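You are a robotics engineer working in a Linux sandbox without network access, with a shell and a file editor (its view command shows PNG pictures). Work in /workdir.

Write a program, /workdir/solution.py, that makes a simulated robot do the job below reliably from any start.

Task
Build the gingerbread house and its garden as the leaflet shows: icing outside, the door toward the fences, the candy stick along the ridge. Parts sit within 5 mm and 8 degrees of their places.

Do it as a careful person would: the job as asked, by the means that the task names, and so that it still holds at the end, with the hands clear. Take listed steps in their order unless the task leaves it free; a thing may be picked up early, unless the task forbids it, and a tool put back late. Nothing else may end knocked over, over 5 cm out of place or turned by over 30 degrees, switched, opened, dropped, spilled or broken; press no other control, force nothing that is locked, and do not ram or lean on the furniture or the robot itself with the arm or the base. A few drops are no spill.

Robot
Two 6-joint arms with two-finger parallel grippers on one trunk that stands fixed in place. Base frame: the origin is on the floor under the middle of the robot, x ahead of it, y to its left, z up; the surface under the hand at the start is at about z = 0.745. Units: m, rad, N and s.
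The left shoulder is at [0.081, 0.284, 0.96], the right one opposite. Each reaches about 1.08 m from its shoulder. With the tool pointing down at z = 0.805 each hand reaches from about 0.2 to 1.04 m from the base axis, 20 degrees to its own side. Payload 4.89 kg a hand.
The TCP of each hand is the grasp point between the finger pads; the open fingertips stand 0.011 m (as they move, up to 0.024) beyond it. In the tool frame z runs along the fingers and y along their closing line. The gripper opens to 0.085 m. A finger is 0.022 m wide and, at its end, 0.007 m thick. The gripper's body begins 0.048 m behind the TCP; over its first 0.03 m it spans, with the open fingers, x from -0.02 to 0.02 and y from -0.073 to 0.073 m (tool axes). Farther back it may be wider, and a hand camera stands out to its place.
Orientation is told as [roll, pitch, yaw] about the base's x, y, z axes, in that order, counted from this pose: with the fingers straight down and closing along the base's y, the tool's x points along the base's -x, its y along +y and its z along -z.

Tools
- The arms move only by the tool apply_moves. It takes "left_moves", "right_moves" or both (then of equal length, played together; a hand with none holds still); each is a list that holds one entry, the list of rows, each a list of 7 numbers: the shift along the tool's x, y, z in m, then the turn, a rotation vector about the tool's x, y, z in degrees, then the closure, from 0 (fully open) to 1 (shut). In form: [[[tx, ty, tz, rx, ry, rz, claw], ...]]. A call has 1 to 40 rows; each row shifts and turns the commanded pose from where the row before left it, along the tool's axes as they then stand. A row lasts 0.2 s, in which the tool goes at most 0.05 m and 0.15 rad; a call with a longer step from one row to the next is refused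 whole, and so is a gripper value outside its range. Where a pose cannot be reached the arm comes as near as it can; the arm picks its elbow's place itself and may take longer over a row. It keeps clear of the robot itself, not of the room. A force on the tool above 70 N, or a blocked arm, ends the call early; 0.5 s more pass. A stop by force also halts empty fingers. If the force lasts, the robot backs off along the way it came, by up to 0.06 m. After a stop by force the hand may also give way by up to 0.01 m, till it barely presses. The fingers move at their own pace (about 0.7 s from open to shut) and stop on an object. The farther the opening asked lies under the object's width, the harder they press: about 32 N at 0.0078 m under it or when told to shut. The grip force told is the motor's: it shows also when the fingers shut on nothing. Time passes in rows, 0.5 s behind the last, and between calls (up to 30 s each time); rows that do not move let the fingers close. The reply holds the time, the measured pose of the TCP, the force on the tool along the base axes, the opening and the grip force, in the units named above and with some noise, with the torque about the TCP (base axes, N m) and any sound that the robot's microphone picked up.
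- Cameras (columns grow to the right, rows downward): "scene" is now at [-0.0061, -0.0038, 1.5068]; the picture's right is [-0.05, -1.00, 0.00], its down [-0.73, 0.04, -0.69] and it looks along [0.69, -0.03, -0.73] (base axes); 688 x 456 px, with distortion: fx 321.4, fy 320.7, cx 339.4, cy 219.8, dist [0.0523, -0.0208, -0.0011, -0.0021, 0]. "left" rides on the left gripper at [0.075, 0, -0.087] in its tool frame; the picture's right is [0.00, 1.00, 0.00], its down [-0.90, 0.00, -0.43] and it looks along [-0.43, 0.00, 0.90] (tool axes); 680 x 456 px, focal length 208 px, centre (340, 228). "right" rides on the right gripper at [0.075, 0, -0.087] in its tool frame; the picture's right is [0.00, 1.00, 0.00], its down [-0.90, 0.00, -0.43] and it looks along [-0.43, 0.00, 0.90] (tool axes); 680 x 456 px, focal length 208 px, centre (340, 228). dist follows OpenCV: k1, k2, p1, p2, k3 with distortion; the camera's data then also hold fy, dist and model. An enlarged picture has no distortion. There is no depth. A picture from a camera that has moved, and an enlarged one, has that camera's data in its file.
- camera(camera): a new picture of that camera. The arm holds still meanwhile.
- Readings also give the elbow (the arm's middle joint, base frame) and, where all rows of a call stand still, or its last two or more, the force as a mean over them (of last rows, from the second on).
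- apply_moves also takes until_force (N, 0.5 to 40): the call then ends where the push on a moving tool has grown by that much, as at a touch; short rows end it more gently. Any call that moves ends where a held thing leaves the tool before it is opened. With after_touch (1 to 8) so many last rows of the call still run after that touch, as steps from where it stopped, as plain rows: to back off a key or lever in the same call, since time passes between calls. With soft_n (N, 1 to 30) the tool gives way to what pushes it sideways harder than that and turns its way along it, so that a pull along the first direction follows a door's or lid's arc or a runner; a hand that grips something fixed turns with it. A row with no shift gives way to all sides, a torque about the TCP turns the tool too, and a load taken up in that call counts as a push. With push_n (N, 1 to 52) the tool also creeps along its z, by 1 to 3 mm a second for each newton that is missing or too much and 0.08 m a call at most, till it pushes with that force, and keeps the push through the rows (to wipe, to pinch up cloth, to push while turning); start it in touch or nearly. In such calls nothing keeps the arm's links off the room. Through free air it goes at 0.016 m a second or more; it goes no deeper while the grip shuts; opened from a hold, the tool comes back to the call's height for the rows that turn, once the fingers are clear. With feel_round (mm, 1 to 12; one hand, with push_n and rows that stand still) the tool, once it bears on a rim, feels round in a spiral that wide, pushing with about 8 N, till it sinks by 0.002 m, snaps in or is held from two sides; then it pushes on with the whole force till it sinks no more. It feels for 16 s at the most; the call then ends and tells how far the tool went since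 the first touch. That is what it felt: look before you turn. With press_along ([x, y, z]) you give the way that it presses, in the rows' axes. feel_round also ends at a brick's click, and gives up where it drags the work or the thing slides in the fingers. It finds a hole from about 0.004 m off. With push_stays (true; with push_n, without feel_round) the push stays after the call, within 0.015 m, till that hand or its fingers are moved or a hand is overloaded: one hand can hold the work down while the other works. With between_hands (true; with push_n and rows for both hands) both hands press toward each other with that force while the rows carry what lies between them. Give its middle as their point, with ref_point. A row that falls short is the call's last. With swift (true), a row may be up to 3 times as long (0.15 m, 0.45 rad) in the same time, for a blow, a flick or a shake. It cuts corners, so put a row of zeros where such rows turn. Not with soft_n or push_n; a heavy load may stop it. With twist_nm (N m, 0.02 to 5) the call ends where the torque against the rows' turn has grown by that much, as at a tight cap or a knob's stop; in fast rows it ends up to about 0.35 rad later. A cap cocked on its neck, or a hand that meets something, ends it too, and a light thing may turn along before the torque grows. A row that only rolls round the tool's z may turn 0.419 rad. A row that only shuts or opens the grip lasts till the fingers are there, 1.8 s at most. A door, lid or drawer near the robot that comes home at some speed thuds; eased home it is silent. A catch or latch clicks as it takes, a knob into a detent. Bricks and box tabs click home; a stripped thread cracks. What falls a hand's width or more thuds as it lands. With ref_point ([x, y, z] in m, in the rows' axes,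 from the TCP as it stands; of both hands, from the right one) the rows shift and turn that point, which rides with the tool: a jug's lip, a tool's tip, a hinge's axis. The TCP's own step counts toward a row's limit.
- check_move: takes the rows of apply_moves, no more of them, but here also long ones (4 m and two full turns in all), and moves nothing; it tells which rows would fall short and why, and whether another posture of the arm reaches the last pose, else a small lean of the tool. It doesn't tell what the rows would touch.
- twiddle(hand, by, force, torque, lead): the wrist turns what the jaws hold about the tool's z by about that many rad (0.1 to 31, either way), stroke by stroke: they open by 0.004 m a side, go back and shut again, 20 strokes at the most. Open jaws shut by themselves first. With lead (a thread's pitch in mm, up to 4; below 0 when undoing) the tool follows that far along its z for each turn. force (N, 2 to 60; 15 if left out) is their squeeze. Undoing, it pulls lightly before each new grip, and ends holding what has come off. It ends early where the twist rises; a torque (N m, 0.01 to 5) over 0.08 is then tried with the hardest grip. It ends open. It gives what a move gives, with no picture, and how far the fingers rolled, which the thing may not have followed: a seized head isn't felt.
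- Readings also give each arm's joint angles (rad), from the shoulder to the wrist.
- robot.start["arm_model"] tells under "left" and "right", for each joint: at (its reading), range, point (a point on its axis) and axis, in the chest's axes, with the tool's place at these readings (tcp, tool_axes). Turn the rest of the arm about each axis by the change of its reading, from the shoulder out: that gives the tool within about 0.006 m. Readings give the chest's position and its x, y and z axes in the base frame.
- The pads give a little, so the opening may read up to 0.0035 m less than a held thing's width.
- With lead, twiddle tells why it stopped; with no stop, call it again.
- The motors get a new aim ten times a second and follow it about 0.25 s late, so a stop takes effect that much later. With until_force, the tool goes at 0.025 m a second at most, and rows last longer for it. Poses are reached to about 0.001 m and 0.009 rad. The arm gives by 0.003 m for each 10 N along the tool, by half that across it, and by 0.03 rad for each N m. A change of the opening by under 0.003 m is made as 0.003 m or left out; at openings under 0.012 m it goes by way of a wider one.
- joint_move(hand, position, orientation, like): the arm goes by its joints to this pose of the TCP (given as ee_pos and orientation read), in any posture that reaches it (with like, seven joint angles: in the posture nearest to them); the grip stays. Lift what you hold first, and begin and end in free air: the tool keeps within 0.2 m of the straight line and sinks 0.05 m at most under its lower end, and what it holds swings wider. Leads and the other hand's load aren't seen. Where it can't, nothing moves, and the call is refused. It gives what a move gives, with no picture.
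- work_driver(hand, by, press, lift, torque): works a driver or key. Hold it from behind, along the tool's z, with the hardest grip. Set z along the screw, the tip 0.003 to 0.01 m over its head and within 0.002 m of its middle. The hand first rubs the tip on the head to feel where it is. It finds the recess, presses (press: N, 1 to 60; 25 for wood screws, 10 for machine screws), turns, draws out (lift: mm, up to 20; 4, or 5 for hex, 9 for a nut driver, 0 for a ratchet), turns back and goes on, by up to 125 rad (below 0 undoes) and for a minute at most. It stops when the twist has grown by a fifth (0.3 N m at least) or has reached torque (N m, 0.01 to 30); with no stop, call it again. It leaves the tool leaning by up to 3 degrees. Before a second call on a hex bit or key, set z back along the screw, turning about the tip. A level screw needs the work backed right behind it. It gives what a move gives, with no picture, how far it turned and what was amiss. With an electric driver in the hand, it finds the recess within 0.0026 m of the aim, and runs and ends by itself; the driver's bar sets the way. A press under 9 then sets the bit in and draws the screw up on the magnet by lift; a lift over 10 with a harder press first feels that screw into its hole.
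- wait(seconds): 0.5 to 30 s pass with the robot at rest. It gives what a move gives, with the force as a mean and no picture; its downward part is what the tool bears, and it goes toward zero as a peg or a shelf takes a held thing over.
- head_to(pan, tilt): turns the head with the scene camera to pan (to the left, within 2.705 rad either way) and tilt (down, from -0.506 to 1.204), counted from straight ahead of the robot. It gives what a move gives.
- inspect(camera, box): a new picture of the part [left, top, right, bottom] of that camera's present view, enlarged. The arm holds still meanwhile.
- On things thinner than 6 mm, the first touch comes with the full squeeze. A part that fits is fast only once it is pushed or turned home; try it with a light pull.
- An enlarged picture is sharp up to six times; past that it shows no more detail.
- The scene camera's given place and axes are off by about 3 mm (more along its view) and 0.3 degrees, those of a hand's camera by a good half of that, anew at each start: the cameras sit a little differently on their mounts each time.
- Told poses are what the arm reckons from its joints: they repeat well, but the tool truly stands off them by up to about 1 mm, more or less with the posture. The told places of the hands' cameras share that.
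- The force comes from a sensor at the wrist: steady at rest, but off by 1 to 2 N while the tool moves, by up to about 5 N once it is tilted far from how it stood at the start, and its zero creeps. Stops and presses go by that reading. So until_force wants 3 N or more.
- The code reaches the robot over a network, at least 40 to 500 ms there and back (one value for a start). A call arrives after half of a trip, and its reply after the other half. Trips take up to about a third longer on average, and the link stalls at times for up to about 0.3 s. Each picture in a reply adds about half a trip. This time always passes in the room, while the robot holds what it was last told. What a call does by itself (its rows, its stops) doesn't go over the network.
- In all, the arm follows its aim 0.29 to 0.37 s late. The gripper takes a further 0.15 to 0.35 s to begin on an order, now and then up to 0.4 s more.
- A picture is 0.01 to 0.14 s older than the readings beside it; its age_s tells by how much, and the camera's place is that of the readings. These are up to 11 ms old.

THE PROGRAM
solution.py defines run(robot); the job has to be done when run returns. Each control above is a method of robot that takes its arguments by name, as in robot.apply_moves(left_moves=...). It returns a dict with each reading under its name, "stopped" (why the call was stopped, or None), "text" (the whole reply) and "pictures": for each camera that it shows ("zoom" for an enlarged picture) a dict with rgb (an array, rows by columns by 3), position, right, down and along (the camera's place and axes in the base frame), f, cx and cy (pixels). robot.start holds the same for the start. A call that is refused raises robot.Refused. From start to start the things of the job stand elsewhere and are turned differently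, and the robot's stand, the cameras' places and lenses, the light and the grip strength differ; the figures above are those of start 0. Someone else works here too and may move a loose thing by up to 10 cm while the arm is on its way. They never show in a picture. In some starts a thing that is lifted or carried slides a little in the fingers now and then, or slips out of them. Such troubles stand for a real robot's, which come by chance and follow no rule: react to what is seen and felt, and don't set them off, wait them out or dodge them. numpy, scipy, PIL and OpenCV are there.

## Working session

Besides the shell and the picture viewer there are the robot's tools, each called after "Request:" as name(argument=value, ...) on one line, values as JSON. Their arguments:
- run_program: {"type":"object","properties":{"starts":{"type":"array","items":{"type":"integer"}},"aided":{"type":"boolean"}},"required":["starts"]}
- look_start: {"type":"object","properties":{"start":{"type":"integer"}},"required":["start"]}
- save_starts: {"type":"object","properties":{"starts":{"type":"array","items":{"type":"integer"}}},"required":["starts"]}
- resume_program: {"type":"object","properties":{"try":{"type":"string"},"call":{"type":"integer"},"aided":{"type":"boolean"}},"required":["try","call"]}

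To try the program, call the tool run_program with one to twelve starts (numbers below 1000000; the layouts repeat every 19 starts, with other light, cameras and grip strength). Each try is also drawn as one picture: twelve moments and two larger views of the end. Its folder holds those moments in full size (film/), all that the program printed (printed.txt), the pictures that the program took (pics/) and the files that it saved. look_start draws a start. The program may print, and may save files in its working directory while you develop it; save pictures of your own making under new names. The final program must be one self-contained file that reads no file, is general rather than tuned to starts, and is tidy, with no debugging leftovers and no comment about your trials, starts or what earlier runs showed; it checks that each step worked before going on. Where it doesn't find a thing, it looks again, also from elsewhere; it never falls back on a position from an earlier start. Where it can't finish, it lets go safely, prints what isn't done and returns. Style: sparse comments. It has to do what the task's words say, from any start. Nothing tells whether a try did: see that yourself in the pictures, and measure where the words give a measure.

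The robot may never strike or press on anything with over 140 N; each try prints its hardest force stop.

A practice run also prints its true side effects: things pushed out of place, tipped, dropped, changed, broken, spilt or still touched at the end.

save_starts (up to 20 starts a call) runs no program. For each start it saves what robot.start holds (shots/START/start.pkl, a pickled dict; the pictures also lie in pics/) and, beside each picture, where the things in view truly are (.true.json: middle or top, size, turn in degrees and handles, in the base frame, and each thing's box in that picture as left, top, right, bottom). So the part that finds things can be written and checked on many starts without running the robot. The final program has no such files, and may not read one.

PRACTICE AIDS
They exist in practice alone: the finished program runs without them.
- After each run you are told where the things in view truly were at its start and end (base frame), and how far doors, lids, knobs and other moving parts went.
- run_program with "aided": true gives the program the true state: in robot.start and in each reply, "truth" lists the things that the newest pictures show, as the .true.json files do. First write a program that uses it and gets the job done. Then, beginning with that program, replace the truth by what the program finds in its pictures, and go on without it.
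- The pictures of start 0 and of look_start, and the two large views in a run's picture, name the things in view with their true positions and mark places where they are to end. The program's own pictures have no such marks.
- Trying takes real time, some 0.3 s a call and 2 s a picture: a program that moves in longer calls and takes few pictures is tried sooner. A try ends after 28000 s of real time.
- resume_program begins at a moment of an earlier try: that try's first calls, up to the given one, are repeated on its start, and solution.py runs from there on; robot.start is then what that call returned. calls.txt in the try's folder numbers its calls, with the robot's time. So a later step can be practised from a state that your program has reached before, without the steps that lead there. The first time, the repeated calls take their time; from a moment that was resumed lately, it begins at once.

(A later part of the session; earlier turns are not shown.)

```bash
cd /workdir; cat dev/src/g_build.py; cat dev/devlib.py
```

```text
# ---------------------------------------------------------------- the work

PECKS = [(0, 0), (0, 0), (1, 0), (-1, 0), (0, 0.8), (0, -0.8), (1.8, 0.4), (-1.8, -0.4), (1, -0.9), (-1, 0.9),
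         (1, 1), (-1, -1), (2.6, 0), (-2.6, 0), (0, 1.7), (0, -1.7)]


class Builder:
    def __init__(self, robot):
        self.robot, self.world, self.calibrated = robot, World(), False
        self.arms = [Arm(robot, "left"), Arm(robot, "right")]
        self.cameras = {arm: Camera(robot, arm.name, robot.start["pictures"][arm.name], self.arms) for arm in self.arms}
        for arm in self.arms:
            arm.opening = 0.024
            arm.follow(arm.sweep([arm.posture(arm.pose), arm.posture(arm.home)]))
        robot.head_to(pan=0.0, tilt=0.85)
        self.scene = Camera(robot, "scene", robot.camera(camera="scene")["pictures"]["scene"], self.arms)

    @property
    def base(self):
        return self.world.boards["base"]

    def travel(self, arm, T, stop_over=False, alone=False, **options):
        """Takes a hand to a pose, or to high over it."""
        if not alone:
            self.park([other for other in self.arms if other is not arm])
        room = Room(self.world, arm.load)
        carried = round(max(arm.width if arm.load else 0, arm.opening), 3), arm.hold, arm.load
        if stop_over:
            T = arm.pose_of(room.aloft(arm, arm.posture(T), *carried))
        poses = room.route(arm, arm.pose, T, *carried)
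        if poses is None:
            raise Trouble("there is no free way for the arm")
        stopped = arm.follow(poses, **options)
        self.check_grip(arm)
        if arm.load:
            arm.load.pose = arm.pose @ arm.hold
        if stopped:
            raise Trouble("the arm was stopped on its way")

    def park(self, arms):
        for arm in arms:
            if arm.load:
                aside = (0.64, 0.42 * arm.side, 0.85)
                self.travel(arm, frame(arm.pose[:3, :3], aside), stop_over=True, alone=True)
            elif gap(arm.pose, arm.home)[0] > 0.02:
                self.travel(arm, arm.home, alone=True)

    def look_over(self, arm, points, height, spin=0):
        """A view of the points from about over them, as near as the arm gets."""
        q = np.r_[points.mean(0)[:2], height + HAND, 0, np.pi / 2, spin * DEG]
        q[:2] -= 0.06 * arm.pose_of(q)[:2, 0]
        self.travel(arm, arm.pose_of(arm.drawn_in(q, 0.01)))
        return self.cameras[arm].look(points)

    def nearest_arm(self, point):
        return min(self.arms, key=lambda arm: np.linalg.norm(arm.shoulder - point) + bool(arm.load))

    def overview(self):
        whole = np.vstack([around((0.72, y), 0.3, TABLE, 1.0) for y in (-0.38, 0.32)])
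        tiles = [around((0.68, y), 0.22, TABLE, TABLE + 0.08) for y in (0.34, -0.04, -0.42)]
        return [self.scene.look(points) for points in (whole, *tiles)]

    def calibrate(self):
        """Finds the boards, and how the cameras truly sit, from views with the wrists turned."""
        if self.world.leaflet:
            self.park(self.arms)
        world, scene = World(), self.scene
        for camera in (scene, *self.cameras.values()):
            camera.pose = np.eye(4)
        views = self.overview()
        world.find_boards(views, SLOTS)
        self.world, views, boards = world, views[1:], list(world.boards.values())

        def adopt(true):
            change = level(true) @ inv(self.base.pose)
            scene.pose = inv(views[0].told) @ change @ views[0].told @ scene.pose
            for body in (*boards, *views[:3], *world.parts, world.leaflet):
                body.pose = change @ body.pose
            for board in boards:
                board.pose, board.error = level(board.pose), slack((1.5, 1.5, 0), (0, 0, 0.4))

        adopt(self.base.pose)
        scene.balance(views, self.base)
        refine(views, boards, cameras=[scene])
        world.find_parts(views)
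        for arm in self.arms:
            own = [self.look_over(arm, self.base.corners, *pose) for pose in ((0.93, -100), (1.02, 0), (0.93, 100))]
            self.cameras[arm].balance(own, self.base)
            fits = [locate([view], Body(self.base.shape, self.base.pose, slack((5, 5, 2), (0.2, 0.2, 0.6))))
                    for view in own]
            note('calib', [(fmt(f.pose), round(f.score, 2)) for f in fits])  # DEV
            if min(fit.score for fit in fits) < 0.6:
                raise Trouble("a hand's camera did not find the base")
            if arm is self.arms[0]:
                adopt(self.base.pose @ to_pose(np.mean([to_twist(inv(self.base.pose) @ fit.pose) for fit in fits], 0)))
            views += own
            refine(views, [self.base], world.others(self.base), [scene, *self.cameras.values()],
                   widths=(5, 3, 2, 1.3, 0.8))
            note('calib', fmt(self.base.pose), round(self.base.score, 2), fmt(scene.pose), fmt(self.cameras[arm].pose))  # DEV
            if self.base.score < 0.88:
                raise Trouble("the cameras do not agree on the base")
        world.parts, self.calibrated = [], True

    def watch(self, points, arm=None):
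        """Views of the points by the head, if a hand is at work, and by the parked hands."""
        cameras = [self.scene] * bool(arm) + [self.cameras[other] for other in self.arms if other is not arm]
        views = [camera.look(points) for camera in cameras]
        for view in views:
            view.error = slack(1, 0.1)
        return views

    def survey(self):
        """Looks over the table with the arms aside."""
        self.park(self.arms)
        world, held = self.world, [arm.load for arm in self.arms]
        whole, *tiles = self.overview()
        sides = self.watch(np.vstack([self.base.corners, around(self.base.middle, 0.05, TABLE, TABLE + 0.12)]))
        lost = [name for name, board in world.boards.items() if not world.track(tiles, board, 2, sides * (name == "base"))]
        world.find_boards([whole, *tiles], lost)
        world.forget_gone(tiles + sides, held)
        world.find_parts(tiles + sides)
        show('survey', tiles + sides, world.others())  # DEV
        note('SURVEY missing', {k: world.missing(k) for k in COUNTS if world.missing(k)}, 'placed', sum(bool(p.goal) for p in world.parts))  # DEV

    def search(self, kind):
        """Looks for missing parts with the hands' cameras."""
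        for y in (0.14, 0.38, -0.1, -0.36):
            for x in (0.56, 0.8):
                if self.world.missing(kind) > 0:
                    area = around((x, y), 0.17, TABLE, TABLE)
                    self.world.find_parts([self.look_over(self.nearest_arm(area.mean(0)), area, 0.97)])

    def study(self, part):
        """Measures a loose part, or reads a wall's icing, from close by."""
        world, arm = self.world, self.nearest_arm(part.middle)
        area = np.vstack([part.corners, around(part.middle, 0.045, TABLE, TABLE)])
        self.park(self.arms)
        views = [self.scene.look(area)] + [
            self.look_over(arm, area + step * part.pose[:3, 1] * (part.board is not None), 0.89, spin)
            for step, spin in ((-0.06, -70), (0.06, 70))]
        part.expect(2.5, 6).fit(views, world.others(part))
        note('study', part.kind, part.middle / MM, part.pose[:3, 2], round(part.score, 2), round(part.match, 2), part.count, part.spread / slack(1, 1))  # DEV
        show('study_' + part.kind, views, [part], world.others())  # DEV
        if not part.seen:
            world.parts.remove(part)
            raise Trouble(f"a {part.kind} is not where it was")
        part.studied = True
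        world.sort_out(views)

    def measure(self, arm, points, board):
        """Views of the points by the hand and by those who watch, with the board refitted in them."""
        centre = points.mean(0)
        own = [self.cameras[arm].look(np.vstack([points, around(centre, 0.09, TABLE, TABLE)]))]
        own[0].error = slack(0.02, 0.003)
        watching = self.watch(np.vstack([points, around(centre, 0.06, TABLE, TABLE + 0.016)]), arm)
        if board and not self.world.track(own, board, 1.2, watching):
            show('lost', own + watching, [board], self.world.others())  # DEV
            raise Trouble("a board is not where it was")
        return own + watching

    def recheck(self, arm, part):
        """Refits a part that is about to be taken."""
        world, views = self.world, self.measure(arm, part.corners, part.board)
        (part.expect_slot() if part.board else part.expect(1, 1.5)).fit(views, world.others(part))
        note('fetch', part.kind, fmt(part.pose), round(part.score, 2), round(part.match, 2), part.count)  # DEV
        show('fetch_' + part.kind, views, [part] + [part.board] * bool(part.board), world.others())  # DEV
        if not part.seen:
            world.parts.remove(part)
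            raise Trouble(f"a {part.kind} is not where it was")

    def fetch(self, plan):
        arm, part, grasp = plan.arm, plan.part, plan.grasp
        arm.opening, rise = grasp.approach, rise_over(part, grasp)
        self.travel(arm, raised(part.pose @ grasp.tool, rise), stop_over=True)
        self.recheck(arm, part)
        self.travel(arm, raised(part.pose @ grasp.tool, rise), until_force=6)
        self.recheck(arm, part)
        T, tips = part.pose @ grasp.tool, fingertip(grasp.width) * Z
        if Room(self.world, part).clearance(arm, T, grasp.approach) < 0.3 * MM:
            raise Trouble("there is no room for the fingers")
        arm.turn_to(raised(T, rise), 0.015)
        stopped = arm.lower(raised(T, 0.007), tips, 0.005, until_force=5) or arm.lower(T, tips, 0.0015, until_force=4)
        if stopped and arm.pose[2, 3] > T[2, 3] + 0.002:
            raise Trouble("the fingers met something")
        arm.pinch(grasp.squeeze)
        if not (arm.holds() and abs(arm.width - grasp.width) < 0.0036):
            arm.grip(grasp.approach)
            raise Trouble("the grip missed")
        arm.load, arm.grasp, arm.hold = part, grasp, squared(part.kind, inv(arm.pose) @ part.pose, grasp.contact)
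        part.board = part.goal = None
        note('hold', fmt(inv(arm.pose) @ part.pose @ grasp.tool))  # DEV
        if arm.rise(0.016):
            raise Trouble("the part did not come up")

    def sight(self, arm, place, within=0.0):
        """Measures the held part, which may have slid between the pads, against the place's board."""
        part, world = arm.load, self.world
        part.pose = arm.pose @ arm.hold
        views = self.measure(arm, np.vstack([part.corners, carry(place.pose, part.shape.corners)]), place.board)
        give = 0.3 if part.kind in OUTLINES else 1.5
        part.pivot = inv(arm.hold) @ shift(carry(arm.hold, arm.grasp.contact))
        errors = [slack((mm, 0.4, mm), (give, deg, give)) for mm, deg in ((0.7, 0.7), (2.5, 3), (6, 12))]
        seen = part.refit(views, world.others(part), errors)
        note('sight', part.kind, fmt(inv(arm.pose @ arm.hold) @ part.pose), round(part.score, 2), round(part.match, 2), 'SLID' * bool(gap(arm.pose @ arm.hold, part.pose)[0] > 0.002))  # DEV
        show('sight_' + part.kind, views, [part, place.board], world.others(part))  # DEV
        if not seen and part.match < 0.6:
            raise Trouble("the part is not in the hand as it was")
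        if seen and np.linalg.norm(part.corners - carry(arm.pose @ arm.hold, part.shape.corners), axis=1).max() > within:
            arm.hold = inv(arm.pose) @ part.pose

    def seat(self, arm, pose, drops=(0,)):
        """The tool's pose that has the held part at a pose, or as little over it as the fingers need."""
        room = Room(self.world, arm.load)
        for drop in drops:
            T = raised(pose, drop) @ inv(arm.hold)
            if arm.spare(T) > -0.003 and room.clearance(arm, T, arm.grasp.release) > 0.2 * MM:
                return T
        raise Trouble("there is no room for the fingers")

    def insert(self, arm, place):
        """Sets the held part into its slot, trying beside it where it lands on the rim."""
        def height():
            return (arm.pose @ arm.hold)[2, 3] - place.pose[2, 3]

        drops = np.arange(0, place.depth - 0.004, 0.0015)
        for x, y in PECKS:
            self.seat(arm, place.pose, drops)
            T, foot = place.pose @ at(x, y) @ inv(arm.hold), arm.hold[:3, 3]
            arm.turn_to(raised(T, place.hover))
            stopped = arm.lower(raised(T, place.depth + 0.0025), foot, 0.004, until_force=4)
            note('over', (x, y), fmt(inv(place.pose) @ arm.pose @ arm.hold))  # DEV
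            free = arm.force[2]
            stopped = stopped or arm.lower(raised(T, place.depth - 0.004), foot, 0.0013, until_force=3)
            self.check_grip(arm)
            if stopped or arm.force[2] > free + 0.7:
                self.sight(arm, place)
            if height() < place.depth - 0.0022:
                depth = arm.pose[2, 3] - self.seat(arm, place.pose, drops)[2, 3]
                arm.lower(raised(arm.pose, -depth - 0.0005), foot, 0.0016, until_force=5)
                note('down', fmt(inv(place.pose) @ arm.pose @ arm.hold))  # DEV
                return
            arm.rise(place.hover - height())
        raise Trouble("the part did not go into its slot")

    def lay(self, arm, place):
        T, middle = self.seat(arm, place.pose), carry(arm.hold, arm.load.shape.middle)
        arm.turn_to(raised(T, place.hover))
        if not arm.lower(raised(T, 0.007), middle, 0.004, until_force=4):
            arm.lower(raised(T, 0.002 if arm.load.kind == "candy" else -0.001), middle, 0.0013, until_force=3)
        note('laid', fmt(inv(place.pose) @ arm.pose @ arm.hold))  # DEV
        self.check_grip(arm)
        if arm.pose[2, 3] > T[2, 3] + 0.004:
            raise Trouble("the part met something")

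    def put(self, plan):
        arm, part, grasp, place, world = plan.arm, plan.part, plan.grasp, plan.place, self.world
        self.travel(arm, raised(place.pose @ inv(arm.hold), place.hover), stop_over=True)
        self.sight(arm, place, 0.0035)
        self.travel(arm, raised(place.pose @ inv(arm.hold), place.hover), until_force=6)
        self.sight(arm, place)
        if place.depth:
            self.insert(arm, place)
        else:
            self.lay(arm, place)
        arm.load = arm.hold = None
        part.pose, part.studied = place.pose, False
        part.board = place.board if place.depth or place.board is self.base else None
        arm.grip(grasp.release)
        arm.rise(rise_over(part, grasp), 0.008)
        views = self.measure(arm, part.corners, place.board)
        seen = part.refit(views, world.others(part), [part.expect(*error).error for error in ((0.8, 1), (3, 5))])
        note('placed', part.kind, fmt(inv(place.pose) @ part.pose), round(part.score, 2), round(part.match, 2))  # DEV
        show('placed_' + part.kind, views, [part, place.board], world.others())  # DEV
        if not seen:
            world.parts.remove(part)
            raise Trouble(f"a {part.kind} did not stay where it was put")
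        part.studied = True
        world.sort_out(views)

    def next_plan(self, goals):
        """The best move toward one of the open places of a step."""
        world, eye, kind = self.world, self.scene.whole.pose[:3, 3], goals[0][0]
        holder = next((arm for arm in self.arms if arm.load), None)
        if holder:
            parts = [holder.load]
        else:
            self.search(kind)
            for part in [part for part in world.parts if part.kind == kind and not part.goal and not part.studied]:
                if kind in ("gable", "side") and not part.mark or kind != "roof" and not part.board:
                    self.study(part)
            marks = [goal[1] for goal in goals if goal[0] == kind]
            parts = [part for part in world.parts if part.kind == kind and not part.goal and part.mark in marks]
            parts = [part for part in parts if part.mark == marks[0]]
        direct, indirect = [], []
        for part in parts:
            places = slot_places(part.kind, self.base, [goal[2] for goal in goals if goal[:2] == (part.kind, part.mark)])
            if holder:
                part.pose, grasp = holder.pose @ holder.hold, copy(holder.grasp)
                grasp.tool = inv(holder.hold)
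                firm, options = [(holder, grasp, 0.0)] * grasp.firm, [(holder, grasp, 0.0)]
            else:
                options = takes(world, self.arms, part, False)
                firm = [option for option in options if option[1].firm]
            direct.append(best_plan(world, eye, part, firm, places))
            indirect.append((part, options, places))
        plan = min(filter(None, direct), key=lambda plan: plan.cost, default=None)
        for part, options, places in indirect:
            plan = plan or detour(world, eye, part, options, self.arms, places)
        if not plan:
            raise Trouble(f"no {kind} was found that can be moved to its place")
        note('PLAN', kind, plan.arm.name, round(plan.cost, 1), fmt(plan.grasp.tool), plan.grasp.approach, plan.grasp.release, 'to', fmt(plan.place.local), 'lean', [round(np.arccos(min(1, -(T @ plan.grasp.tool)[2, 2])) / DEG) for T in (plan.part.pose, plan.place.pose)])  # DEV
        return plan

    def check_grip(self, arm):
        if arm.load and not arm.holds():
            part, arm.load, arm.hold = arm.load, None, None
            self.world.parts.remove(part)
            arm.grip(arm.grasp.release)
            raise Trouble(f"a {part.kind} slipped out of the fingers")

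    def build(self):
        setbacks = most = 0
        while setbacks < 4:
            try:
                for arm in self.arms:
                    self.check_grip(arm)
                if not self.calibrated:
                    self.calibrate()
                self.survey()
                if not self.world.open_goals():
                    return
                for _ in range(24):
                    if self.world.open_goals():
                        plan = self.next_plan(self.world.open_goals())
                        if not plan.arm.load:
                            self.fetch(plan)
                        self.put(plan)
                        if sum(bool(part.goal) for part in self.world.parts) > most:
                            setbacks, most = 0, most + 1
            except (Trouble, self.robot.Refused) as trouble:
                note('TROUBLE', trouble)  # DEV
                print(f"Looking again: {trouble}.")
            setbacks += 1
        print("Not done:", ", ".join(goal[0] for goal in self.world.open_goals()))


def run(robot):
    robot = Recorder(robot)  # DEV
    Builder(robot).build()


import pickle, time, os
T0 = time.time()
def note(*a):
    with np.printoptions(precision=2, suppress=True, linewidth=250, legacy='1.25'):
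        a = [' '.join(str(x).split()).replace('[ ', '[') if isinstance(x, np.ndarray) else x for x in a]
        print(*a, file=open('log.txt', 'a'))
def fmt(T):
    d = to_twist(T); return np.r_[d[:3] / MM, d[3:] / DEG]
def log(arm, r, options):
    extra = [(k, v) for k, v in r.items() if not k.startswith(('left_', 'right_', 'left j', 'right j', 'chest', 'head')) and k not in ('t', 'text', 'stopped', 'pictures', 'truth')]
    note('    #%d' % Recorder.n, r['t'], arm.name[0], arm.pose[:3, 3] / MM, 'F', arm.force, 'w %.1f' % (arm.width / MM), 'g', r[arm.name + '_grip_force'], options or '', (r['stopped'] or '')[:110].replace('the force on the tool changed by as much as was asked', 'TOUCH').split('; the command')[0], [k for k, v in extra if not k.startswith('stopped in')] or '')
def show(tag, views, bodies, blockers=()):
    ims = []
    for view in views:
        im = view.rgb[:, :, ::-1].clip(0, 255).astype(np.uint8).copy()
        for b in bodies:
            _, uv, n, t = edge_samples(view, b, [*bodies, *blockers], 6)
            if not len(uv): continue
            off, w = edge_peaks(edge_strength(view, uv, n, t, 4))
            for p, o in zip(uv.round().astype(int), ((w > 0.12) & (abs(off) < 1.5)).any(1)):
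                cv2.circle(im, (int(p[0]), int(p[1])), 1, (0, 255, 0) if o else (255, 0, 255), -1)
        ims.append(cv2.resize(im, (680, 456)))
    ims += [ims[0] * 0] * (len(ims) % 2)
    cv2.imwrite('s%03d_%s.jpg' % (Recorder.n, tag), np.vstack([np.hstack(ims[k:k + 2]) for k in range(0, len(ims), 2)]))
class Recorder:
    n = 0
    def __init__(s, robot):
        s.r = robot; s.start = robot.start; s.Refused = robot.Refused; s.f = None if os.environ.get('REPLAY') else open('calls.pkl', 'wb'); s.dump('start', {}, robot.start); s.seen = [robot.start.get('truth') or []]; Recorder.it = s
    def dump(s, name, kw, reply):
        if not s.f: return
        r = dict(reply); r['pictures'] = {k: {**p, 'rgb': cv2.imencode('.jpg', p['rgb'], [1, 95, cv2.IMWRITE_JPEG_SAMPLING_FACTOR, cv2.IMWRITE_JPEG_SAMPLING_FACTOR_444])[1]} for k, p in (r.get('pictures') or {}).items()}
        pickle.dump((name, kw, r), s.f); s.f.flush()
    @property
    def truth(s): return s.seen[-1]
    def truths(s, n):
        return list({(t['name'], tuple(t['centre'])): t for L in s.seen[-n:] for t in (L['things'] if isinstance(L, dict) else L)}.values())
    def __getattr__(s, name):
        def call(**kw):
            reply = getattr(s.r, name)(**kw); Recorder.n += 1; s.dump(name, kw, reply)
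            if reply.get('pictures') and reply.get('truth') is not None: s.seen = s.seen[-9:] + [reply['truth']]
            return reply
        return call
def pack(v):
    d = {k: x for k, x in vars(v).items() if k not in ('rgb', 'camera', 'hands', 'closed')}
    d['jpg'] = cv2.imencode('.png', (v.rgb * 0.75).clip(0, 255).round().astype(np.uint8))[1]
    d['hands'] = [(h.shape.key, h.pose) for h in v.hands]; d['name'] = v.camera.name
    return d
def dump_world(w):
    return dict(boards={n: b.pose for n, b in w.boards.items()}, leaflet=w.leaflet.pose,
                parts=[(p.kind, p.pose, next((n for n, b in w.boards.items() if b is p.board), None), p.mark) for p in w.parts])
_gs = gripper_shape
def gripper_shape(*key):
    s = _gs(*key); s.key = key; return s
```

View /workdir/start0/pics/000_scene.png

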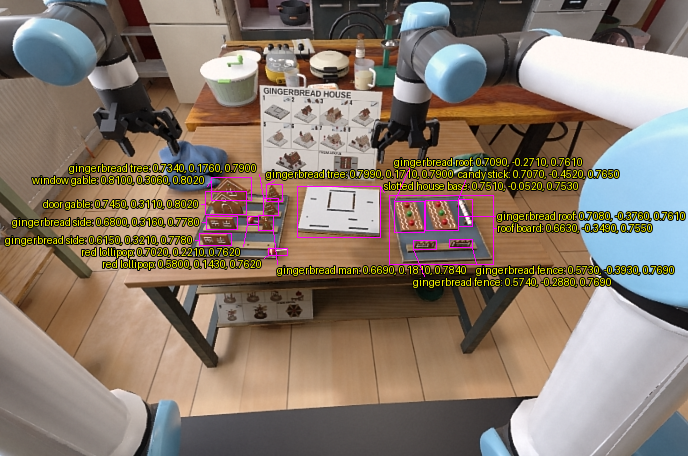

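```bash
cd /workdir; cat dev/drop.py; cat dev/dropview.py; cat dev/replay.py; cat dev/lg.sh; ls runs; df -h . | tail -1
```

```text
def run(robot):
    robot = Recorder(robot)
    b = Builder(robot); b.calibrate(); b.survey(); w = b.world
    seed = int(abs(robot.start['left_ee_pos'][0]) * 1e4); rng = np.random.default_rng(seed)
    eye = b.scene.whole.pose[:3, 3]
    def sides():
        return b.watch(np.vstack([b.base.corners, around(b.base.middle, 0.05, TABLE, TABLE + 0.12)]))
    pickle.dump(dict(world=dump_world(w), views=[pack(v) for v in b.overview()[1:] + sides()]), open('drop_first.pkl', 'wb'))
    order = list(rng.permutation(['gable', 'gable', 'side', 'side', 'tree', 'man', 'fence', 'roof', 'tree', 'candy']))
    for n, kind in enumerate(order):
        try:
            parts = [p for p in w.parts if p.kind == kind and not p.goal]
            if not parts: continue
            part = parts[rng.integers(len(parts))]
            goals = [g for step in STEPS for g in step if g[0] == kind]
            places = slot_places(kind, b.base, [goals[rng.integers(len(goals))][2]])
            plan = best_plan(w, eye, part, takes(w, b.arms, part, True), places)
            if not plan: continue
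            b.fetch(plan); arm = plan.arm
            route = Room(w, part).route(arm, arm.pose, raised(plan.place.pose @ inv(arm.hold), plan.place.hover + 0.02), 0.007, arm.hold, part)
            k = rng.integers(1, len(route) - 3)
            arm.follow(route[:k]); arm.opening = plan.grasp.approach
            try: arm.follow(route[k:k + 3])
            except Trouble: pass
            last = arm.pose @ arm.hold
            arm.load = arm.hold = None; w.parts.remove(part)
            b.park(b.arms)
            views = b.overview(); truth = robot.truths(4)
            views = views[1:] + sides()
            word = {'candy': 'candy', 'side': 'side'}.get(kind, kind)
            cand = [t for t in truth if word in t['name'] and 'board' not in t['name']]
            known = [p.middle for p in w.parts if p.kind == kind] + b.__dict__.setdefault('lost', [])
            cand = [t for t in cand if all(np.linalg.norm(np.array(t['centre']) - m) > 0.012 for m in known)]
            note('DROP', n, kind, 'row', k, len(route), 'from', last[:3, 3] / MM, [(t['centre'], t['yaw'], t['tilt']) for t in cand])
            if cand:
                c = np.array(cand[0]['centre']); b.lost.append(c)
                area = around(c, 0.075, TABLE, TABLE + 0.03); a = b.nearest_arm(c)
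                for d, spin in (((0, 0, 0), 0), ((0, -0.04, 0), -100), ((0, 0.04, 0), 100)):
                    b.look_over(a, area + d, 0.89, spin) if 0 else None
                    views.append(b.look_over(a, area, 0.89, spin))
            pickle.dump(dict(kind=kind, last=last, world=dump_world(w), views=[pack(v) for v in views], truth=truth, it=cand), open(f'drop_{n}.pkl', 'wb'))
        except Trouble as t:
            note('TROUBLE', t)
            for arm in b.arms:
                if arm.load:
                    w.parts.remove(arm.load); arm.load = arm.hold = None; arm.grip(0.024)
exec(open('/workdir/dev/replay.py').read())
def unpack(d):
    v = View.__new__(View); vars(v).update(d); v.rgb = cv2.imdecode(d['jpg'], 1).astype(np.float32) / 0.75
    v.hands = [Body(gripper_shape(*k), T) for k, T in d['hands']]; v.camera = None; v.closed = {}; return v
def world_of(d):
    w = World(); w.boards = {n: Body(SHAPES[n], T) for n, T in d['boards'].items()}; w.leaflet = Body(SHAPES['leaflet'], d['leaflet'])
    for k, T, b, m in d['parts']:
        p = Part(k, T, w.boards.get(b)); p.mark = m; w.parts.append(p)
    return w
def load(run, n):
    d = pickle.load(open(f'/workdir/runs/{run}/drop_{n}.pkl', 'rb')); d['views'] = [unpack(v) for v in d['views']]; d['world'] = world_of(d['world']); return d
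def u8(v): return v.rgb[:, :, ::-1].clip(0, 255).astype(np.uint8).copy()
# usage: exec this; r = Replay('runs/013_start5'); run code with it inside /tmp/rp
import pickle,os,sys,glob,time
os.environ['REPLAY']='1'; os.makedirs('/tmp/rp',exist_ok=True); os.chdir('/tmp/rp'); os.system('rm -f /tmp/rp/*')
for f in sorted(glob.glob('/workdir/dev/src/*.py'))+['/workdir/dev/devlib.py']: exec(compile(open(f).read(),f,'exec'))
np.set_printoptions(precision=2,suppress=True,linewidth=200)
class End(Exception): pass
class Replay:
    class Refused(Exception): pass
    def __init__(s,run):
        s.L=[]; f=open(f'/workdir/runs/{run}/calls.pkl','rb')
        try:
            while 1: s.L.append(pickle.load(f))
        except EOFError: pass
        s.k=0; s.start=s.get(0)
    def get(s,k):
        r=dict(s.L[k][2]); r['pictures']={c:{**p,'rgb':cv2.imdecode(p['rgb'],1)} for c,p in r['pictures'].items()}; return r
    def __getattr__(s,name):
        def call(**kw):
            if name=='apply_moves':
                if s.k+1>=len(s.L): raise End
                if s.L[s.k+1][0]!=name:
                    return s.get(max(k for k in range(s.k+1) if s.L[k][0] in(name,'start')))
            else:
                while s.k+1<len(s.L) and s.L[s.k+1][0]!=name: s.k+=1
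            s.k+=1
            if s.k>=len(s.L): raise End
            return s.get(s.k)
        return call
def sheet(ims,c,name='a',s=1):
    ims=[cv2.resize(i,None,fx=s,fy=s,interpolation=cv2.INTER_AREA) for i in ims]
    H=max(i.shape[0] for i in ims);W=max(i.shape[1] for i in ims)
    o=np.zeros((H*((len(ims)+c-1)//c),W*c,3),np.uint8)
    for k,i in enumerate(ims): o[k//c*H:k//c*H+i.shape[0],k%c*W:k%c*W+i.shape[1]]=i
    cv2.imwrite(f'/workdir/v/{name}.png',o)
# lg.sh run [pattern to drop]
sed -n '/^PLAN/,$p' /workdir/runs/$1/log.txt | grep -v -E "^(slot|loose|still|leaflet|icing)" | grep -v -E "${2:-zzzz}"
002_start0
003_start0
004_start0
005_start0
006_start0
007_start0
008_start0
009_start1
009_start21
010_start0
010_start1
010_start10
010_start11
010_start2
010_start3
010_start4
010_start5
010_start6
010_start7
010_start8
010_start9
011_start5
012_start5
013_start5
014_start0
014_start1
014_start5
015_start0
015_start1
015_start3
015_start5
016_start0
016_start1
017_start0
017_start3
017_start4
017_start5
018_start1
018_start3
018_start4
019_start1
019_start3
019_start5
019_start6
020_start1
020_start5
021_start0
021_start3
021_start4
021_start5
022_start1
022_start10
022_start6
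022_start7
022_start8
022_start9
023_start12
023_start15
/dev/vda        252G  4.5G   77G   6% /
```

```bash
cd /workdir; grep -h "^study" runs/02[12]_*/log.txt | cut -c1-120 | head -30; echo; awk '/^PLAN side/{c++} c==1' runs/022_start6/log.txt | grep -v -E "^(slot|loose|still|leaflet|icing)" | head -60 | cut -c1-200; grep -n -B12 -A3 "no room" runs/022_start10/log.txt | cut -c1-200
```

```text
study lollipop [579.95 142.27 761.71] [-0.09 0.99 -0.05] 0.83 0.89 298 [0.52 0.12 0.13 0.18 1.03 0. ]
study lollipop [702. 220.95 762.45] [0.37 0.93 -0.04] 0.91 0.87 288 [0.49 0.12 0.12 0.19 0.98 0. ]
study lollipop [787.81 113.22 756.1 ] [-0.91 -0.42 -0.06] 0.93 0.83 273 [0.56 0.12 0.13 0.19 1.65 0. ]
study lollipop [577.83 -0.77 755.67] [0.93 -0.37 -0.03] 0.83 0.8 262 [0.54 0.12 0.19 0.22 1.53 0. ]
study lollipop [579.01 194.74 763.85] [0.57 -0.82 -0.07] 0.9 0.86 294 [0.5 0.11 0.12 0.18 0.96 0. ]
study lollipop [603.77 112.07 756.12] [-0.99 -0.13 -0.02] 0.93 0.82 285 [0.53 0.11 0.12 0.18 1.87 0. ]
study lollipop [514.97 208.62 756.83] [0.99 -0.09 -0.08] 0.86 0.83 292 [0.53 0.11 0.12 0.19 1.24 0. ]
study lollipop [674.26 172.8 755.8 ] [-0.43 0.9 -0.05] 0.85 0.82 288 [0.52 0.12 0.14 0.19 0.96 0. ]
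study lollipop [530.48 -13.89 755.13] [0.87 -0.48 0.01] 0.85 0.79 268 [0.59 0.12 0.15 0.22 1.56 0. ]
study lollipop [628.6 104.71 756.61] [-0.99 -0.11 -0.09] 0.93 0.85 282 [0.51 0.12 0.13 0.19 2. 0. ]
study lollipop [725.03 -137.16 772.17] [-0.44 -0.9 -0.03] 0.81 0.76 272 [0.53 0.13 0.14 0.21 1.18 0. ]
study lollipop [593.34 147.8 764.25] [0.97 -0.23 -0.08] 0.87 0.84 294 [0.52 0.11 0.13 0.17 1.23 0. ]
study lollipop [670.78 150.8 761.93] [0.34 0.94 -0.03] 0.89 0.86 298 [0.5 0.12 0.14 0.18 0.94 0. ]
study side [786.95 -104.08 775.54] [0.01 0.19 0.98] 0.31 0.0 118 [2.49 0.86 2.4 1.4 5.59 1.97]
study side [787.58 -104.2 775.49] [0.02 0.21 0.98] 0.39 0.0 109 [1.14 0.71 2.18 1.51 2.05 0.82]
study side [786.68 -104.01 775.3 ] [-0.01 0.21 0.98] 0.32 0.0 114 [2.43 0.85 2.28 1.59 4.26 1.57]
study lollipop [629.81 112.53 762.69] [0.05 -1. -0.03] 0.88 0.87 299 [0.49 0.12 0.12 0.18 0.99 0. ]
study lollipop [713.11 -135.56 771.72] [-0.11 0.99 -0.03] 0.76 0.74 200 [0.68 0.16 0.19 0.28 1.77 0. ]
study lollipop [500.38 105.31 755.23] [-0.58 0.82 -0.04] 0.87 0.88 267 [0.6 0.12 0.14 0.2 1.15 0. ]
study lollipop [656.6 115.13 761.61] [0.14 0.99 -0.04] 0.85 0.88 290 [0.56 0.12 0.13 0.18 1.1 0. ]

PLAN side left 0.0 [0. 0. 57.25 0. 180. 0. ] 0.024 0.016 to [-41.5 35. -2. 0. 0. -90. ] lean [0, 0]
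    #89 180.9 l [638.7 314.6 903. ] F [0.3 -0.3 -0.1] w 23.5 g 0.0   
  board [0.2 0.28 -0.32 -0.04 0.03 -0.04] 0.92 2242 [0.04 0.31 -0.01 0.03] [-0.79 -0.6 0.01 -0.08]
fetch side [640.14 314.45 750.68 -0.1 -0.09 -87.7 ] 0.78 0.68 338
    #93 186.7 l [640.1 314.5 841.9] F [0. -0.1 0.6] w 23.5 g 0.1 {'until_force': 6}  
  board [-0.03 -0.25 0.3 -0.03 -0.01 -0.02] 0.92 2122 [-0.45 0.24 -0.02 0.05] [-0.51 -1.01 0.01 -0.09]
fetch side [639.94 314.4 750.93 -0.23 -0.1 -87.66] 0.8 0.68 303
    #97 191.5 l [640.1 314.7 814.7] F [0.04 -0.06 0.23] w 23.5 g 0.0 {'until_force': 5}  
    #98 194.0 l [639.3 313.5 808. ] F [-0.06 -0.19 0.38] w 23.5 g 0.2 {'until_force': 4}  
    #99 195.7 l [639.3 313.5 808.1] F [-0.06 -0.19 0.41] w 7.7 g 0.3   
    #100 197.5 l [639.3 313.5 808.1] F [-0.05 -0.2 0.4 ] w 10.3 g 0.0   
    #101 199.4 l [639.3 313.5 808.1] F [-0.08 -0.25 0.41] w 6.7 g 4.5   
hold [1.08 0.77 -0.08 0.2 -0.33 0.17]
    #102 201.4 l [639.2 313.4 823.8] F [-0.1 0. -0.1] w 6.7 g 5.0   
    #103 207.3 l [788.9 -21.8 936.2] F [-0.3 0.3 0.1] w 6.7 g 4.5   
  board [0.31 -0.32 0.13 -0.02 0.01 0.01] 0.97 1111 [0. 0.05 -0.01 -0.01] [0.09 -1.12 -0. -0.01]
     try [0.79 -1.42 0.51 0.08 0.24 -0.01] 0.7 0.87 324
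     try [1.04 -1.33 0.62 0.09 0.19 0.07] 0.7 0.88 324
     try [1.2 -1.28 0.66 0.09 0.1 0.16] 0.7 0.88 324
sight side [0.79 -1.42 0.51 0.08 0.24 -0.01] 0.7 0.87 
    #107 215.0 l [789.2 -23.6 823.8] F [0.1 -0.3 0.3] w 6.7 g 4.6 {'until_force': 6}  
  board [-0.03 0.01 0.06 -0. -0.02 0.01] 0.97 1241 [0.35 -0.19 -0.01 -0.03] [0.24 -1.09 0. -0.01]
     try [1.57 -1.08 0.09 0.13 0.01 0.07] 0.52 0.8 210
     try [3.01 -1.12 -0.67 0.14 -0.95 0.11] 0.67 0.84 209
     try [3.84 -1.12 -5.34 0.12 -2.21 0.1 ] 0.71 0.81 193
sight side [3.01 -1.12 -0.67 0.14 -0.95 0.11] 0.67 0.84 SLID
    #111 218.3 l [789.7 -24. 824.6] F [0.1 -0.2 0.1] w 6.7 g 4.6 {'until_force': 5}  
    #112 220.1 l [789.6 -25.3 821.8] F [0.04 -0.33 0.22] w 6.7 g 4.9 {'until_force': 4}  
over (0, 0) [0.32 0.93 14.96 0.03 0.08 0.19]
    #113 222.9 l [790.8 -24.3 815.4] F [-0.87 -0.12 2.41] w 6.7 g 4.1 {'until_force': 3}  
  board [-0.12 0.08 -0.24 0.01 0. 0.04] 0.98 1222 [0.8 0.16 -0. -0.06] [0.1 -0.83 0.03 0.01]
     try [-0.03 -0.11 -0.07 -0.02 0.05 -0.15] 0.55 0.97 173
     try [-1.73 -0.08 -0.07 -0. 2.58 -0.11] 0.64 0.95 170
     try [-3.24 -0.13 -3.43 -0.02 4.9 -0.17] 0.71 0.94 150
sight side [-3.24 -0.13 -3.43 -0.02 4.9 -0.17] 0.71 0.94 SLID
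    #117 227.3 l [790.3 -24.8 810.9] F [-1.38 -0.02 4.9 ] w 6.7 g 4.8 {'until_force': 5}  
down [-3.56 0.42 0.86 0.01 4.97 -0.01]
    #118 229.1 l [790.2 -24.7 810.9] F [0.14 -0.24 0.59] w 16.3 g 0.1   
    #119 231.1 l [790.9 -24.5 842.3] F [0.2 -0.3 -0.2] w 16.3 g 0.0   
  board [0.12 -0.19 0.12 0. -0.01 -0.04] 0.95 1259 [0.48 0.54 0.01 -0.03] [0.05 -1.17 0. -0.01]
     try [0.09 -0.34 0.19 -0.23 0.22 -0.07] 0.69 0.94 202
     try [-4.6 -0.48 1.76 -0.37 7.21 -0.04] 0.74 0.97 196
placed side [-4.6 -0.48 1.76 -0.37 7.21 -0.04] 0.74 0.97
520-down [-0.31 -0.18 0.1 -0.4 -0.38 0.05]
521-    #397 633.2 l [556. -67.2 799.7] F [-3.2 -1.26 1.46] w 29.4 g 0.0   
522-    #398 635.1 l [556.1 -67.1 843.6] F [-3.1 -1.1 0.3] w 29.4 g 0.1   
523-  board [-0.43 -0.17 -0.08 -0.02 0.02 -0.06] 0.97 545 [0.45 -0.6 -0. 0.01] [-0.89 1.96 -0.03 -0.01]
524-     try [-0.31 -0.17 0.25 -0.23 -0.13 0. ] 0.94 0.84 112
525-     try [-0.19 -0.26 0.29 -0.39 -0.37 0. ] 0.93 0.84 113
526-placed lollipop [-0.31 -0.17 0.25 -0.23 -0.13 0. ] 0.94 0.84
527-PLAN lollipop left 14.7 [-16.75 6.33 29. 69.8 68.47 68.47] 0.065 0.064 to [70. -12.75 15.31 74.24 72.81 -65.56] lean [2, 6]
528-    #402 652.5 l [664.8 153.3 904.4] F [-0.5 -0.2 0.1] w 65.6 g 0.0   
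529-fetch lollipop [661.93 123.96 761.89 -55.16 79.06 55.4 ] 0.7 0.77 155
530-    #406 658.5 l [665.6 153.7 802.2] F [-0.5 -0.4 0.3] w 65.6 g 0.1 {'until_force': 6}  
531-fetch lollipop [662.59 123.68 761.57 -55.52 78.65 55.97] 0.74 0.8 134
532:TROUBLE there is no room for the fingers
533-    #410 663.8 l [489.7 438.2 1101.5] F [-2.4 -0.7 0.9] w 65.6 g 0.0   
534-  board [-0.58 0.46 -0.05 0.04 -0.09 0.04] 0.95 816 [0.78 -0.38 -0.02 -0.01] [-0.72 1.66 -0. 0.01]
535-  board [-0.58 -1.48 0.48 -0. 0.12 0.07] 1.0 1272
```

```bash
cd /workdir; ls runs/022_start6/ | grep side | head; cat dev/t15.py
```

```text
s092_fetch_side.jpg
s096_fetch_side.jpg
s106_sight_side.jpg
s110_sight_side.jpg
s116_sight_side.jpg
s122_placed_side.jpg
s126_fetch_side.jpg
s130_fetch_side.jpg
s140_sight_side.jpg
s144_sight_side.jpg
exec(open('/workdir/dev/replay.py').read())
import re
def setup(run):
    r = Replay(run); b = Builder(r); b.calibrate(); b.survey()
    return r, b
def moment(r, b, run, n, placed):
    """views of the measure that ended with call n"""
    w = b.world
    w.parts = [Part(k, b.base.pose @ T, b.base) for k, T in SLOTS['base'][:placed]]
    for arm in b.arms: arm.read(r.get(n - 3))
    r.k = n - 3
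    name = r.L[n - 2][1]['camera']; arm = next(a for a in b.arms if a.name == name)
    lines = open(f'/workdir/runs/{run}/log.txt').read().split('\n')
    i = max(k for k, l in enumerate(lines) if re.match(r' +#(\d+) ', l) and int(l.split()[0][1:]) < n)
    j = max(k for k in range(i) if lines[k].startswith('hold'))
    plan = [l for l in lines[:j] if l.startswith('PLAN')][-1]
    v = np.array(re.search(r'\[(.*?)\]', plan).group(1).split(), float)
    tool = to_pose(np.r_[v[:3] * MM, v[3:] * DEG])
    return arm, inv(tool), plan.split()[1]
cases = {'021_start3': [367, 371, 382, 386], '021_start5': [373, 384], '021_start0': [407, 411, 462, 466, 472]}
ims = []
for run, ns in cases.items():
    r, b = setup(run); base0 = b.base.pose
    for n in ns:
        b.base.pose = base0
        arm, hold, kind = moment(r, b, run, n, 10)
        part = Part(kind, arm.pose @ hold); arm.load, arm.hold = part, hold; b.world.parts.append(part)
        class G: contact = np.array([0, 0, 0.046])
        arm.grasp = G
        class P: board = b.base; pose = part.pose
        Recorder.n = n; note('CASE', run, n)
        try: b.sight(arm, P)
        except Trouble as t: note('TROUBLE', t)
        a = cv2.imread(glob.glob('s%03d_*.jpg' % n)[0]); ims.append(np.hstack([a[:456], a[456:, :680]]))
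print(''.join(l for l in open('log.txt') if l.startswith(('CASE', 'sight', '     try', 'TROUBLE', '  board'))))
sheet([ims[int(k)] for k in sys.argv[1:]] or ims[:4], 1)
```

View /workdir/runs/022_start6/s110_sight_side.jpg

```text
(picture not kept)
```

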